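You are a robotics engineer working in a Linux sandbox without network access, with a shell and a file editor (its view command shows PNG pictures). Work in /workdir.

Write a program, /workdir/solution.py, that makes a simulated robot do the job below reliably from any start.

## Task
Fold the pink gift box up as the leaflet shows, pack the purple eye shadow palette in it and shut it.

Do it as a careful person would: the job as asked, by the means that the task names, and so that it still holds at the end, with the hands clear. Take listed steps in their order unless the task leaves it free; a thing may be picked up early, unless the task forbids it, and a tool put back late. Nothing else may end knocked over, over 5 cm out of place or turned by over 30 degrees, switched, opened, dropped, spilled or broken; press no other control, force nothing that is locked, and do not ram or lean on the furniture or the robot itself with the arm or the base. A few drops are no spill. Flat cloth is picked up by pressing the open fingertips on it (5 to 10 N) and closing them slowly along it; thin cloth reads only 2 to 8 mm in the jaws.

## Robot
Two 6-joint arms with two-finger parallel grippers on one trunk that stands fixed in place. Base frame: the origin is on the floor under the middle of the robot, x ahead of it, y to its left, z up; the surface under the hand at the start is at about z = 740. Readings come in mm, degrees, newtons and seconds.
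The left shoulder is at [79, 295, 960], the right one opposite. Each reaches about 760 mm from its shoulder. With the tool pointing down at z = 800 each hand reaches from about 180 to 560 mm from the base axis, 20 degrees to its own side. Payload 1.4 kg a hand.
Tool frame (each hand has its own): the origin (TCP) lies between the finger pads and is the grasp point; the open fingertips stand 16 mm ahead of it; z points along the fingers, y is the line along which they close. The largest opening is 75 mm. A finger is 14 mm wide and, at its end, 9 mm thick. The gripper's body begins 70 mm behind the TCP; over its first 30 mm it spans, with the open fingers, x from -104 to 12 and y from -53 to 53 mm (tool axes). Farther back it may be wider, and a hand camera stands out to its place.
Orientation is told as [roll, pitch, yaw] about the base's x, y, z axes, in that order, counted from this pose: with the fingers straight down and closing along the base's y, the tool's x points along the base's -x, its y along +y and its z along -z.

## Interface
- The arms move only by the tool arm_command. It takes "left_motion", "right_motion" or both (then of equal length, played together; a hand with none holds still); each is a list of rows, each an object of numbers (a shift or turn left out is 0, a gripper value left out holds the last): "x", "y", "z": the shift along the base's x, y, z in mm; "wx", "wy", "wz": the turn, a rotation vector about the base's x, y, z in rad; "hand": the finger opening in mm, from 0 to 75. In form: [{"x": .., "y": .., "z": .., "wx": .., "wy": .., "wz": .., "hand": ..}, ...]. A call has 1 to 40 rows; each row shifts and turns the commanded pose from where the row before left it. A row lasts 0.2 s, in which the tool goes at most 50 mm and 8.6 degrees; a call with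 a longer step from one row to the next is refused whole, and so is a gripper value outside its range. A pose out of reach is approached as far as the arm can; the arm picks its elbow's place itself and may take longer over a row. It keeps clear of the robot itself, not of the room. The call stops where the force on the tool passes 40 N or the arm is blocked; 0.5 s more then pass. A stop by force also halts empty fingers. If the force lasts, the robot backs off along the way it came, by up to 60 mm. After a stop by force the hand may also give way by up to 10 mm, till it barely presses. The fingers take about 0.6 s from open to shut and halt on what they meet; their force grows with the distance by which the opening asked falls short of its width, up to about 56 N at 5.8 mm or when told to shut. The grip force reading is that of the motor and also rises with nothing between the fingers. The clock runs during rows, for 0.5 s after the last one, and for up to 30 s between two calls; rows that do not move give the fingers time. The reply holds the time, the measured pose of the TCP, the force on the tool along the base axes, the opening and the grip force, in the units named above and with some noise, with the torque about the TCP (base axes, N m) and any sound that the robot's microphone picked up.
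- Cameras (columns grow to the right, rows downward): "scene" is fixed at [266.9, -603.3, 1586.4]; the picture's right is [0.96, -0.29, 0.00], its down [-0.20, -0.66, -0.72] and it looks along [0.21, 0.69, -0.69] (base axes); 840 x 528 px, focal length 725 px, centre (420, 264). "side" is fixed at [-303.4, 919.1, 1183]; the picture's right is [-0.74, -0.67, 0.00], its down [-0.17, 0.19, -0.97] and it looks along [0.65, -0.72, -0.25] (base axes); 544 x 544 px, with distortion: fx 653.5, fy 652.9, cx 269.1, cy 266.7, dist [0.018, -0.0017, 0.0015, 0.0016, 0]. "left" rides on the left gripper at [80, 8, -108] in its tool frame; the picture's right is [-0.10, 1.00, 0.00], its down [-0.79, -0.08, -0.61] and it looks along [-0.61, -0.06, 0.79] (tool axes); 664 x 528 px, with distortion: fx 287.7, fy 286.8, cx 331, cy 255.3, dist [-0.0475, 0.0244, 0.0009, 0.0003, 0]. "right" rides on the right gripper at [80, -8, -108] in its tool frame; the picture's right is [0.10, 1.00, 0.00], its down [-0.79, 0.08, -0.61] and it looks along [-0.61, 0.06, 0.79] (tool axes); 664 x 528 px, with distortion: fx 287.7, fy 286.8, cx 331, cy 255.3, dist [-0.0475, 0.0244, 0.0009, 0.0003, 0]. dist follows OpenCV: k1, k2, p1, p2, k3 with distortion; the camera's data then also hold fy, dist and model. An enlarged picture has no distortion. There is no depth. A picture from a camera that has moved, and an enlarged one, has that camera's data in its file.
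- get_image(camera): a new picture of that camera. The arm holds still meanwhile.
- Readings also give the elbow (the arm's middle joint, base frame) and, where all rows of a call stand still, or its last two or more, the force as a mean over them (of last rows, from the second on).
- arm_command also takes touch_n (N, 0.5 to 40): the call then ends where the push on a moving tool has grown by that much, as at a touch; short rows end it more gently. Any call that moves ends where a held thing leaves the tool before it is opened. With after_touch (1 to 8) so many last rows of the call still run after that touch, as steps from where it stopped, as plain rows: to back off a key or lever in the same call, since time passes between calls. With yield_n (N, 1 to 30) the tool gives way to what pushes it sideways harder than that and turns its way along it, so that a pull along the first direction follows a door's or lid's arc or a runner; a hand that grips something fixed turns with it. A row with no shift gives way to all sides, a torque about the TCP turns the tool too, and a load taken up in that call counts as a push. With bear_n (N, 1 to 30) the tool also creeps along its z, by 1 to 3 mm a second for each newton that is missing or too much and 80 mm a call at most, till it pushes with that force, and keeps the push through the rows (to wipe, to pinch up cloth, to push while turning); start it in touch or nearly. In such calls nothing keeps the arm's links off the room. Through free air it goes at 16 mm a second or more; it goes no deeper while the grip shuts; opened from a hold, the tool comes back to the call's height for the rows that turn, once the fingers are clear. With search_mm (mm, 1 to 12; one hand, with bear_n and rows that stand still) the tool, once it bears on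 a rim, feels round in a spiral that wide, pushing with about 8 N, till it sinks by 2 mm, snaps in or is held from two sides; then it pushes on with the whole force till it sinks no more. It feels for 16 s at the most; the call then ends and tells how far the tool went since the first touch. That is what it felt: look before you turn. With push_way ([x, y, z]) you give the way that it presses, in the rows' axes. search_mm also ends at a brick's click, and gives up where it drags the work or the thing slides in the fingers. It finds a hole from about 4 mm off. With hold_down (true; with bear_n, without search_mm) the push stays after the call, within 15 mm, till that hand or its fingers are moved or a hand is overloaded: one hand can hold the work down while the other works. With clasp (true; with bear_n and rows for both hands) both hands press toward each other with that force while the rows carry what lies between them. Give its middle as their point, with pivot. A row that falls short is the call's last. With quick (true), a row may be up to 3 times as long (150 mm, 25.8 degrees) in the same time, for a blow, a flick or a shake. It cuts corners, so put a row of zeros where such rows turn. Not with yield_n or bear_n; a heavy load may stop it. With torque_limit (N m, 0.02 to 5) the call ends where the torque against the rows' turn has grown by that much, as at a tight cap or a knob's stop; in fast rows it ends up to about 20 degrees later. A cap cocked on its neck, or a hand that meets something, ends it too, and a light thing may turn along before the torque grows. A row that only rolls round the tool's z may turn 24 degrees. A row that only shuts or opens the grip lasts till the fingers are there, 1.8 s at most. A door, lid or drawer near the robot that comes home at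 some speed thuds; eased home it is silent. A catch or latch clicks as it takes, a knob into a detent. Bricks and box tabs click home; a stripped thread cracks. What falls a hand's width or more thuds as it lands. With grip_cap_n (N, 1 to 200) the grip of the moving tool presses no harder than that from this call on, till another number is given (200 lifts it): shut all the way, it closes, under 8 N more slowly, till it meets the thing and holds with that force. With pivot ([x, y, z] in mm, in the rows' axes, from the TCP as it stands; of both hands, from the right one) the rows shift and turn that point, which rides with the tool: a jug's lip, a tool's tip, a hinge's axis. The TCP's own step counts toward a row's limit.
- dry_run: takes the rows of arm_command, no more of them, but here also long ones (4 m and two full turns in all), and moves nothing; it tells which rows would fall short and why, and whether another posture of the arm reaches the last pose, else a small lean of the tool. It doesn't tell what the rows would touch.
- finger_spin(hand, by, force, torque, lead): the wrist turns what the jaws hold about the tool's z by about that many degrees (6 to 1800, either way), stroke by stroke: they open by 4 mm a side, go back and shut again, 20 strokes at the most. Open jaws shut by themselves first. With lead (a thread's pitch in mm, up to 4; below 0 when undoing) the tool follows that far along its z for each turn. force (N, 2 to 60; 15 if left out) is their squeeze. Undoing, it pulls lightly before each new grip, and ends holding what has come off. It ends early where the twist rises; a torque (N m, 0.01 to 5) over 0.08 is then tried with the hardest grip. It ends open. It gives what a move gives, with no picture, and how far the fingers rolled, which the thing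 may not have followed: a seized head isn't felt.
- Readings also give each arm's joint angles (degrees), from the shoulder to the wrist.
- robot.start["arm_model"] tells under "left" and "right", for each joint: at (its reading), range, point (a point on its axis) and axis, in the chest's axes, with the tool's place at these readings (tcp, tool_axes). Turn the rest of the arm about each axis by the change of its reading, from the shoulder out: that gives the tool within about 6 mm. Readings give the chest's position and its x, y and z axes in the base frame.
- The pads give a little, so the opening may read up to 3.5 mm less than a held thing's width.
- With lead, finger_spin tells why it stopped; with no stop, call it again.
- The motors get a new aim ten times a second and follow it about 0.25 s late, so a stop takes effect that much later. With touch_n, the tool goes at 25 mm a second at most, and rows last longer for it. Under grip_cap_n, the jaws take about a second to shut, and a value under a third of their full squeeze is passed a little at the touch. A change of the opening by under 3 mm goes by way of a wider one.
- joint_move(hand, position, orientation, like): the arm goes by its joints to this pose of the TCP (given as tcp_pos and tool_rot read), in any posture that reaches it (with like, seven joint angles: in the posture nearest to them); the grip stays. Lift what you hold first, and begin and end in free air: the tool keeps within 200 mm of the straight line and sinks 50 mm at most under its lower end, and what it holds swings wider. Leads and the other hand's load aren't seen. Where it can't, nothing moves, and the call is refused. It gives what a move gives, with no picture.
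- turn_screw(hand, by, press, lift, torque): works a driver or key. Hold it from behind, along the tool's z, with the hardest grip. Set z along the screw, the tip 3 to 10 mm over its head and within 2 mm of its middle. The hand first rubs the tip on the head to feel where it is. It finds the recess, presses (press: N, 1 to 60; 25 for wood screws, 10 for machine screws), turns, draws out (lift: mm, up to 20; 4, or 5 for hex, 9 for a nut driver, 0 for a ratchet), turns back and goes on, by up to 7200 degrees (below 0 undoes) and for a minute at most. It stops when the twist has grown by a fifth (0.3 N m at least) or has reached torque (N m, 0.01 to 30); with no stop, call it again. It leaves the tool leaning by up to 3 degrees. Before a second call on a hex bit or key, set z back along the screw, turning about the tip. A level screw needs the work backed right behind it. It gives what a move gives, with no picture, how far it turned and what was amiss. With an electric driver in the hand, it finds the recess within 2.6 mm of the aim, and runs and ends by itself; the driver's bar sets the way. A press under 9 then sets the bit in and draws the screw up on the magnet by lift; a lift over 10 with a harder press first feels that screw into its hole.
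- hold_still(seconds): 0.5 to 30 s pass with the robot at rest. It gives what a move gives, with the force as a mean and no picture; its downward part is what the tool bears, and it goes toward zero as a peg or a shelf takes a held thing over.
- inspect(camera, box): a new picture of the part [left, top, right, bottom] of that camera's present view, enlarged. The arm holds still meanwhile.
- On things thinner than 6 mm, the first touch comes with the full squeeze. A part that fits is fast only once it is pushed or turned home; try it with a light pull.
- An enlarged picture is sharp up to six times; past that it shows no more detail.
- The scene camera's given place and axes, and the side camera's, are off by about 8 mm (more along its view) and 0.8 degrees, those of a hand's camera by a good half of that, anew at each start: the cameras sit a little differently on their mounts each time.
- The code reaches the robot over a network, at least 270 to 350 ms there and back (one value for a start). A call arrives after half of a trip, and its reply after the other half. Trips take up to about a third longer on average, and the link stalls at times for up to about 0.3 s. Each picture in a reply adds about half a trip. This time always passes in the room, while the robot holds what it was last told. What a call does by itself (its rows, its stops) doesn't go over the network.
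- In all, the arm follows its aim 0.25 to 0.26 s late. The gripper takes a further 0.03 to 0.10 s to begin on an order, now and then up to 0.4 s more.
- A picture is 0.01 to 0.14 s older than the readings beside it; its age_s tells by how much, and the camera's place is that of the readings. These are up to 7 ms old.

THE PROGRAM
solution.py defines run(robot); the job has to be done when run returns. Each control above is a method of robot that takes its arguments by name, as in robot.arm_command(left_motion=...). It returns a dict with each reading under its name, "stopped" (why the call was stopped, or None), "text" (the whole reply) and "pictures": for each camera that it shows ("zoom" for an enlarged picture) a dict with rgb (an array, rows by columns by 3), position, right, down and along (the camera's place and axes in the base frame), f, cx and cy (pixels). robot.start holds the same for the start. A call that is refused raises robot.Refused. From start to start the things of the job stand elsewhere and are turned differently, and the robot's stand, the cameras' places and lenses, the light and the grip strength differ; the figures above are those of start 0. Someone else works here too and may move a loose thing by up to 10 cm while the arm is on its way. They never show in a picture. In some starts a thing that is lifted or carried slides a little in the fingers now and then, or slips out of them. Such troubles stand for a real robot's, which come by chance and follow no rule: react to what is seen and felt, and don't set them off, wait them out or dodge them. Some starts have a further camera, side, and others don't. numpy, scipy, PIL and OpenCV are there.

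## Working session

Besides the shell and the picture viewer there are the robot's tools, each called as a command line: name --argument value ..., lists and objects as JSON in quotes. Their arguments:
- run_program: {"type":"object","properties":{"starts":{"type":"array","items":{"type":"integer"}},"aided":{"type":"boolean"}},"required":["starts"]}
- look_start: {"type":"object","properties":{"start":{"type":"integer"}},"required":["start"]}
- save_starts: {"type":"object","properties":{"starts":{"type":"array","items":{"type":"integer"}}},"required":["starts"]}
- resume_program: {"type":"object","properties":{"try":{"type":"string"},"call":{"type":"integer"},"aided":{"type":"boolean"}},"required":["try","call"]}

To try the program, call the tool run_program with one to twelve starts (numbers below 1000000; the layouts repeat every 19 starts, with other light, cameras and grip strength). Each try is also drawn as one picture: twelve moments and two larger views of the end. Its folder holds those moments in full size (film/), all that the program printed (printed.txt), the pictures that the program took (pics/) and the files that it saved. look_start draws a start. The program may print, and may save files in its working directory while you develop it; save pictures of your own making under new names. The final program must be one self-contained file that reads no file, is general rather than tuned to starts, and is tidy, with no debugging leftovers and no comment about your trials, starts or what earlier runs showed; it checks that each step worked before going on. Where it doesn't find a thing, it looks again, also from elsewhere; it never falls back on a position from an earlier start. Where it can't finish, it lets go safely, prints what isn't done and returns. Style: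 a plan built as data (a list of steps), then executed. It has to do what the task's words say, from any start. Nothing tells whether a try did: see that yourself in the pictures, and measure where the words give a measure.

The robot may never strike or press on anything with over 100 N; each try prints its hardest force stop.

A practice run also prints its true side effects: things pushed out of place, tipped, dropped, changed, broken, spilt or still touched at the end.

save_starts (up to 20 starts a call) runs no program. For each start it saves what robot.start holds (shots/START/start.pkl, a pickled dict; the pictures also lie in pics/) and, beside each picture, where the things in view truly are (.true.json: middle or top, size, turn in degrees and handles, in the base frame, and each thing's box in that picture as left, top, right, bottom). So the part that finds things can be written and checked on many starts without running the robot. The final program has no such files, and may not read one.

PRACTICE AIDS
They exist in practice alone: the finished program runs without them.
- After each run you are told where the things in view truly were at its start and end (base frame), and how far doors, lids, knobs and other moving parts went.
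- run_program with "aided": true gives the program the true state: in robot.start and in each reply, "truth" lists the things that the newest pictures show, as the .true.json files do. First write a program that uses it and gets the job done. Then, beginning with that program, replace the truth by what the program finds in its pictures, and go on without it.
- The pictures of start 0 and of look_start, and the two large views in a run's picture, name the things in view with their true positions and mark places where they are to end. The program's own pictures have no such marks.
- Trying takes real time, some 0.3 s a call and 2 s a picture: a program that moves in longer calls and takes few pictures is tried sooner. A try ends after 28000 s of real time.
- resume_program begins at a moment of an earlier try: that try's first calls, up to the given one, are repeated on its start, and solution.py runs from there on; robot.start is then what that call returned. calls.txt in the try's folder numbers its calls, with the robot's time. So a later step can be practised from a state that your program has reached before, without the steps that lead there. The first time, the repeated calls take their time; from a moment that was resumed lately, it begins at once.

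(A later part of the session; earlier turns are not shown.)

```bash
cd /workdir; cut -c1-220 runs/060_start212/say.txt; echo; head -14 runs/060_start214/say.txt | cut -c1-220; for s in 211 213 214; do echo == $s; sed -n '/stand the back/,/pack the pal/p' runs/060_start$s/say.txt | cut -c1-200; done
```

```text
   BLANK [258. 125. -30.] err [-16.   2.   1.]
4 step slide the blank to the middle
   12 press [-0. 78.  0.] tilt 0 F [ 0. -0. -9.] w 0.0 g 29 
   BLANK [274. 107. -35.] err [-20.   5.  -1.]
18 step slide the blank to the middle
   26 press [-0. 77. -0.] tilt -0 F [  0.   0. -10.] w 0.0 g 37 
   BLANK [282.  99. -35.] err [-16.   4.   0.]
32 step slide the blank to the middle
   40 press [-0. 78.  0.] tilt -0 F [  0.   0. -10.] w 0.0 g 41 
   BLANK [286.  99. -35.] err [-16.   3.   0.]
46 step slide the blank to the middle
   54 press [ 1. 78. -0.] tilt 0 F [-0.  0. -9.] w 0.0 g 41 
   BLANK [286.  99. -35.] err [-16.   3.   0.]
60 step slide the blank to the middle
   68 press [-1. 77. -0.] tilt 0 F [ 0.  0. -9.] w 0.2 g 40 
   BLANK [286.  99. -35.] err [-16.   3.   0.]
74 step slide the blank to the middle
   82 press [ 0. 77. -0.] tilt -0 F [  0.   0. -10.] w 0.2 g 41 
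   BLANK [282.  99. -35.] err [-19.   5.   0.]

   BLANK [381.  46.  40.] err [-3. 10.  0.]
4 step slide the blank to the middle
   9 press [-24.  88.  -1.] tilt -0 F [ 0. -0. -9.] w 0.0 g 36 
   BLANK [377.  98.  40.] err [-6.  9.  1.]
15 step measure the arms
49 TROUBLE the pictures of the blank do not agree
   BLANK [381.  90.  40.] err [ 1. -1.  1.]
53 step measure the arms
107 cal 24 6.8 [380.3  89.7  39.2] [0.2 0.3 0.1 0.2 0.5 0.2] [-2.9 -0.8] [1.4 1.8]
   FIT 113 t=238 q 0.99 [380.  90.  39.] err [-0.1  0.1  0. ] 
   FIT 115 t=238 q 0.99 [380.  90.  39.] err [-0.2  0.   0. ] 
   PAL [ 223. -186.  172.] true [ 222. -192.  172.] 749.0
116 step put the palette aside
116 park [ 330. -180.    0.] 35.204787617521106
== 211
468 step stand the back wall up
   470 hold [-4.  1. 20.] tilt 0 F [-0. -0. -2.] w 8.6 g 34 inner=93.3 top=87.3 front=89.7
   471 tipped [13.  1. 17.] tilt -44 F [ 0.  0. -2.] w 8.6 g 34 inner=93.5 back=-0.1 lid=0.0 top=87.1 front=89.4
   474 upright [ -8.   0. 108.] tilt -46 F [-1.  0. -1.] w 0.3 g 37 back=90.2 lid=8.1 flap=1.0
   FIT 482 t=1333 q 0.98 [387.  41.  -3.] err [0.2 1.  0.5] back 49/47
482 move [392.  35.  30.]
   FIT 494 t=1363 q 0.98 [391.  36.  31.] err [-0.5  0.9  0.2] 
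494 step fold the right wing in
   498 pinch [32. -2. -0.] tilt -20 F [-0. -0. -0.] w 1.9 g 50 wingR=-1.1 back=45.0 lid=1.7 flap=0.9
   499 bent [-27.  -2.  10.] tilt 18 F [-7. 12.  4.] w 1.8 g 50 wingR=151.3 back=46.9 lid=-2.2 flap=-8.8
   FIT 506 t=1412 q 0.98 [392.  37.  32.] err [-0.4  1.6 -0. ] back 47/47, wingR 90/90
506 move [395.  70. 145.]
   FIT 518 t=1443 q 0.96 [395.  73. 145.] err [-1.5 -0.6 -0.3] 
518 step fold the left wing in
   524 pinch [30.  1. -1.] tilt -20 F [-0. -0. -0.] w 1.6 g 50 wingL=-0.4 back=43.5 lid=2.0 flap=-1.3
   525 bent [-28.  -0.  11.] tilt 19 F [-2. -4.  1.] w 1.8 g 50 wingL=151.4 back=42.5 lid=0.9 flap=-8.7
   FIT 532 t=1494 q 0.95 [398.  73. 145.] err [-0.8 -0.6  0.1] back 46/46, wingL 89/90
532 move [376.  50.  -5.]
   FIT 545 t=1532 q 0.98 [376.  52.  -4.] err [ 0.   2.4 -0.1] 
545 step fold the flap in
   548 pinch [110.   1. 111.] tilt -41 F [1. 1. 1.] w 1.9 g 50 flap=1.3 back=44.3 lid=-0.4
   549 bent [118.   2.  74.] tilt 52 F [ 0. -0. -0.] w 1.9 g 50 flap=118.1 back=43.2 lid=2.2
   FIT 555 t=1568 q 0.98 [377.  53.  -4.] err [0.1 3.4 0.1] back 46/45, flap 64/63
   FIT 557 t=1568 q 0.98 [377.  53.  -4.] err [0.  3.4 0.1] 
   PAL [ 412. -168.    0.] true [ 409. -172. -179.] 749.0
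558 step pack the palette
== 213
359 step stand the back wall up
   361 hold [-4. -1. 17.] tilt -0 F [ 0. -0.  0.] w 8.6 g 36 inner=91.7 top=88.9 front=89.4
   362 tipped [12.  0. 14.] tilt -44 F [ 2. -0. -1.] w 8.6 g 34 inner=91.7 back=-0.0 lid=0.0 top=88.9 front=89.4
   365 upright [ -8.  -1. 109.] tilt -46 F [-1.  0. -1.] w 0.0 g 41 back=89.9 lid=8.1 flap=0.8
   FIT 373 t=1046 q 0.98 [373.  51.  -4.] err [ 0.1  1.2 -0.6] back 48/46
373 move [392.  35.  30.]
   FIT 384 t=1075 q 0.98 [394.  32.  30.] err [-0.5  1.4  0.2] 
384 step fold the right wing in
   387 pinch [29. -1. -1.] tilt -20 F [-0. -0. -0.] w 1.9 g 53 wingR=-1.4 back=43.5 lid=2.7 flap=0.8
   388 bent [-27.  -0.  12.] tilt 19 F [-4.  7.  2.] w 2.0 g 53 wingR=150.9 back=45.2 lid=-1.2 flap=-8.8
   FIT 395 t=1123 q 0.99 [396.  31.  31.] err [0.8 1.4 0.2] back 47/47, wingR 90/90
395 move [395.  70. 145.]
   FIT 406 t=1155 q 0.96 [394.  72. 145.] err [-0.9 -0.   0. ] 
406 step fold the left wing in
   410 pinch [32.  1. -0.] tilt -20 F [-0.  1. -0.] w 1.9 g 53 wingL=-0.0 back=46.0 lid=-0.5 flap=-1.3
   411 bent [-29.   1.  11.] tilt 19 F [-0. -1.  1.] w 2.0 g 53 wingL=152.4 back=41.7 lid=2.4 flap=-8.7
   FIT 418 t=1204 q 0.96 [398.  71. 144.] err [-0.4 -0.9 -0.6] back 46/45, wingL 92/91
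418 move [376.  50.  -5.]
   FIT 430 t=1241 q 0.98 [376.  54.  -5.] err [-0.8  2.9  0.4] 
430 step fold the flap in
   432 pinch [109.   3. 114.] tilt -41 F [ 0. -0. -0.] w 1.9 g 53 flap=0.8 back=44.7 lid=0.4
   433 bent [120.   2.  74.] tilt 51 F [-1.  1.  1.] w 1.9 g 53 flap=118.4 back=42.9 lid=2.2
   FIT 439 t=1276 q 0.98 [379.  56.  -4.] err [-0.4  2.3 -0.3] back 47/45, flap 66/64
   FIT 441 t=1276 q 0.98 [379.  56.  -4.] err [-0.5  2.4 -0.3] 
   PAL [ 427. -165.  120.] true [ 427. -170.  121.] 749.0
442 step pack the palette
== 214
384 step stand the back wall up
   386 hold [-4.  0. 20.] tilt -0 F [-0. -0. -1.] w 8.4 g 30 inner=90.8 top=89.8 front=89.4
   387 tipped [12. -1. 18.] tilt -45 F [ 1. -0. -3.] w 8.3 g 30 inner=90.8 back=-0.0 lid=0.0 top=89.8 front=89.4
   390 upright [ -7.   1. 107.] tilt -46 F [-1.  0. -1.] w 0.0 g 39 back=90.6 lid=8.5 flap=-1.2
   FIT 398 t=1101 q 0.97 [375.  51.  -4.] err [0.6 1.2 0.4] back 49/47
398 move [392.  35.  30.]
   FIT 411 t=1132 q 0.98 [392.  35.  31.] err [-0.1  1.7  0.9] 
411 step fold the right wing in
   417 pinch [30. -2. -1.] tilt -20 F [-0.  1. -0.] w 1.7 g 54 wingR=-1.1 back=43.9 lid=2.9 flap=-1.1
   418 bent [-27.  -1.  11.] tilt 18 F [-6. 10.  3.] w 2.1 g 54 wingR=150.7 back=46.3 lid=-1.8 flap=-9.6
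   FIT 425 t=1184 q 0.99 [394.  35.  32.] err [0.9 0.8 0.7] back 47/47, wingR 89/90
425 move [395.  70. 145.]
   FIT 438 t=1218 q 0.90 [396.  73. 145.] err [ 0.2  0.4 -0.1] 
438 step fold the left wing in
   444 pinch [31.  1. -1.] tilt -20 F [ 0. -0. -0.] w 1.8 g 54 wingL=0.2 back=46.0 lid=-0.8 flap=-1.3
   445 bent [-29.   1.  11.] tilt 18 F [-1. -3.  1.] w 1.9 g 54 wingL=151.9 back=44.3 lid=-0.2 flap=-11.0
   FIT 452 t=1273 q 0.91 [397.  72. 145.] err [0.6 0.4 0.5] back 48/47, wingL 90/90
452 move [376.  50.  -5.]
   FIT 465 t=1319 q 0.98 [376.  54.  -5.] err [0.3 2.5 0.8] 
465 step fold the flap in
   469 pinch [113.   1. 112.] tilt -42 F [-1. -0. -1.] w 2.1 g 54 flap=0.9 back=44.5 lid=-1.0
   470 bent [119.   1.  71.] tilt 49 F [-0.  1.  0.] w 2.1 g 54 flap=118.0 back=42.9 lid=2.3
   FIT 476 t=1355 q 0.98 [378.  55.  -5.] err [1.3 3.4 1. ] back 45/44, flap 65/64
   FIT 478 t=1355 q 0.98 [378.  55.  -5.] err [1.1 3.6 1. ] 
   PAL [ 332. -175.    0.] true [ 330. -181.  179.] 749.0
479 step pack the palette
```

View /workdir/runs/060_start212/film.png

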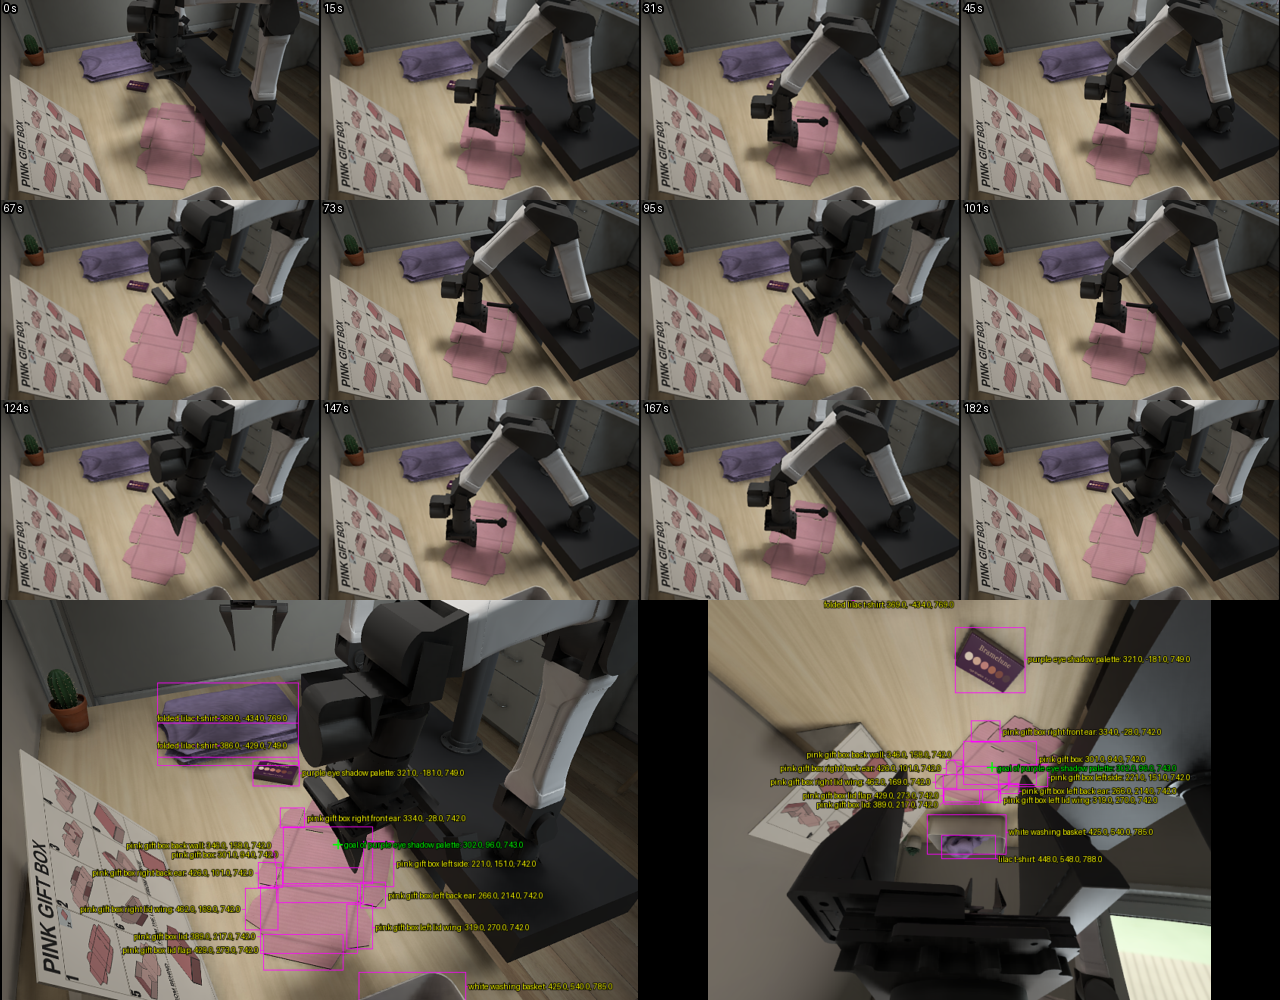

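```bash
cd /workdir && ls && wc -l *.py
```

```text
__pycache__
build.py
core.py
dev.py
feas.py
ghost.py
hands.py
job.py
lab.py
labjob.py
mont.py
old
pics
resume.txt
runs
see.py
shots
skills.py
solution.py
start0
stub.py
track.py
vdata.py
vdata2.py
vis.py
xlib.py
    19 build.py
   347 core.py
   101 dev.py
    23 feas.py
    36 ghost.py
   208 hands.py
   170 job.py
   141 lab.py
    12 labjob.py
    17 mont.py
   150 see.py
   564 skills.py
     5 solution.py
     5 stub.py
   211 track.py
    26 vdata.py
     9 vdata2.py
   222 vis.py
    74 xlib.py
  2340 total
```

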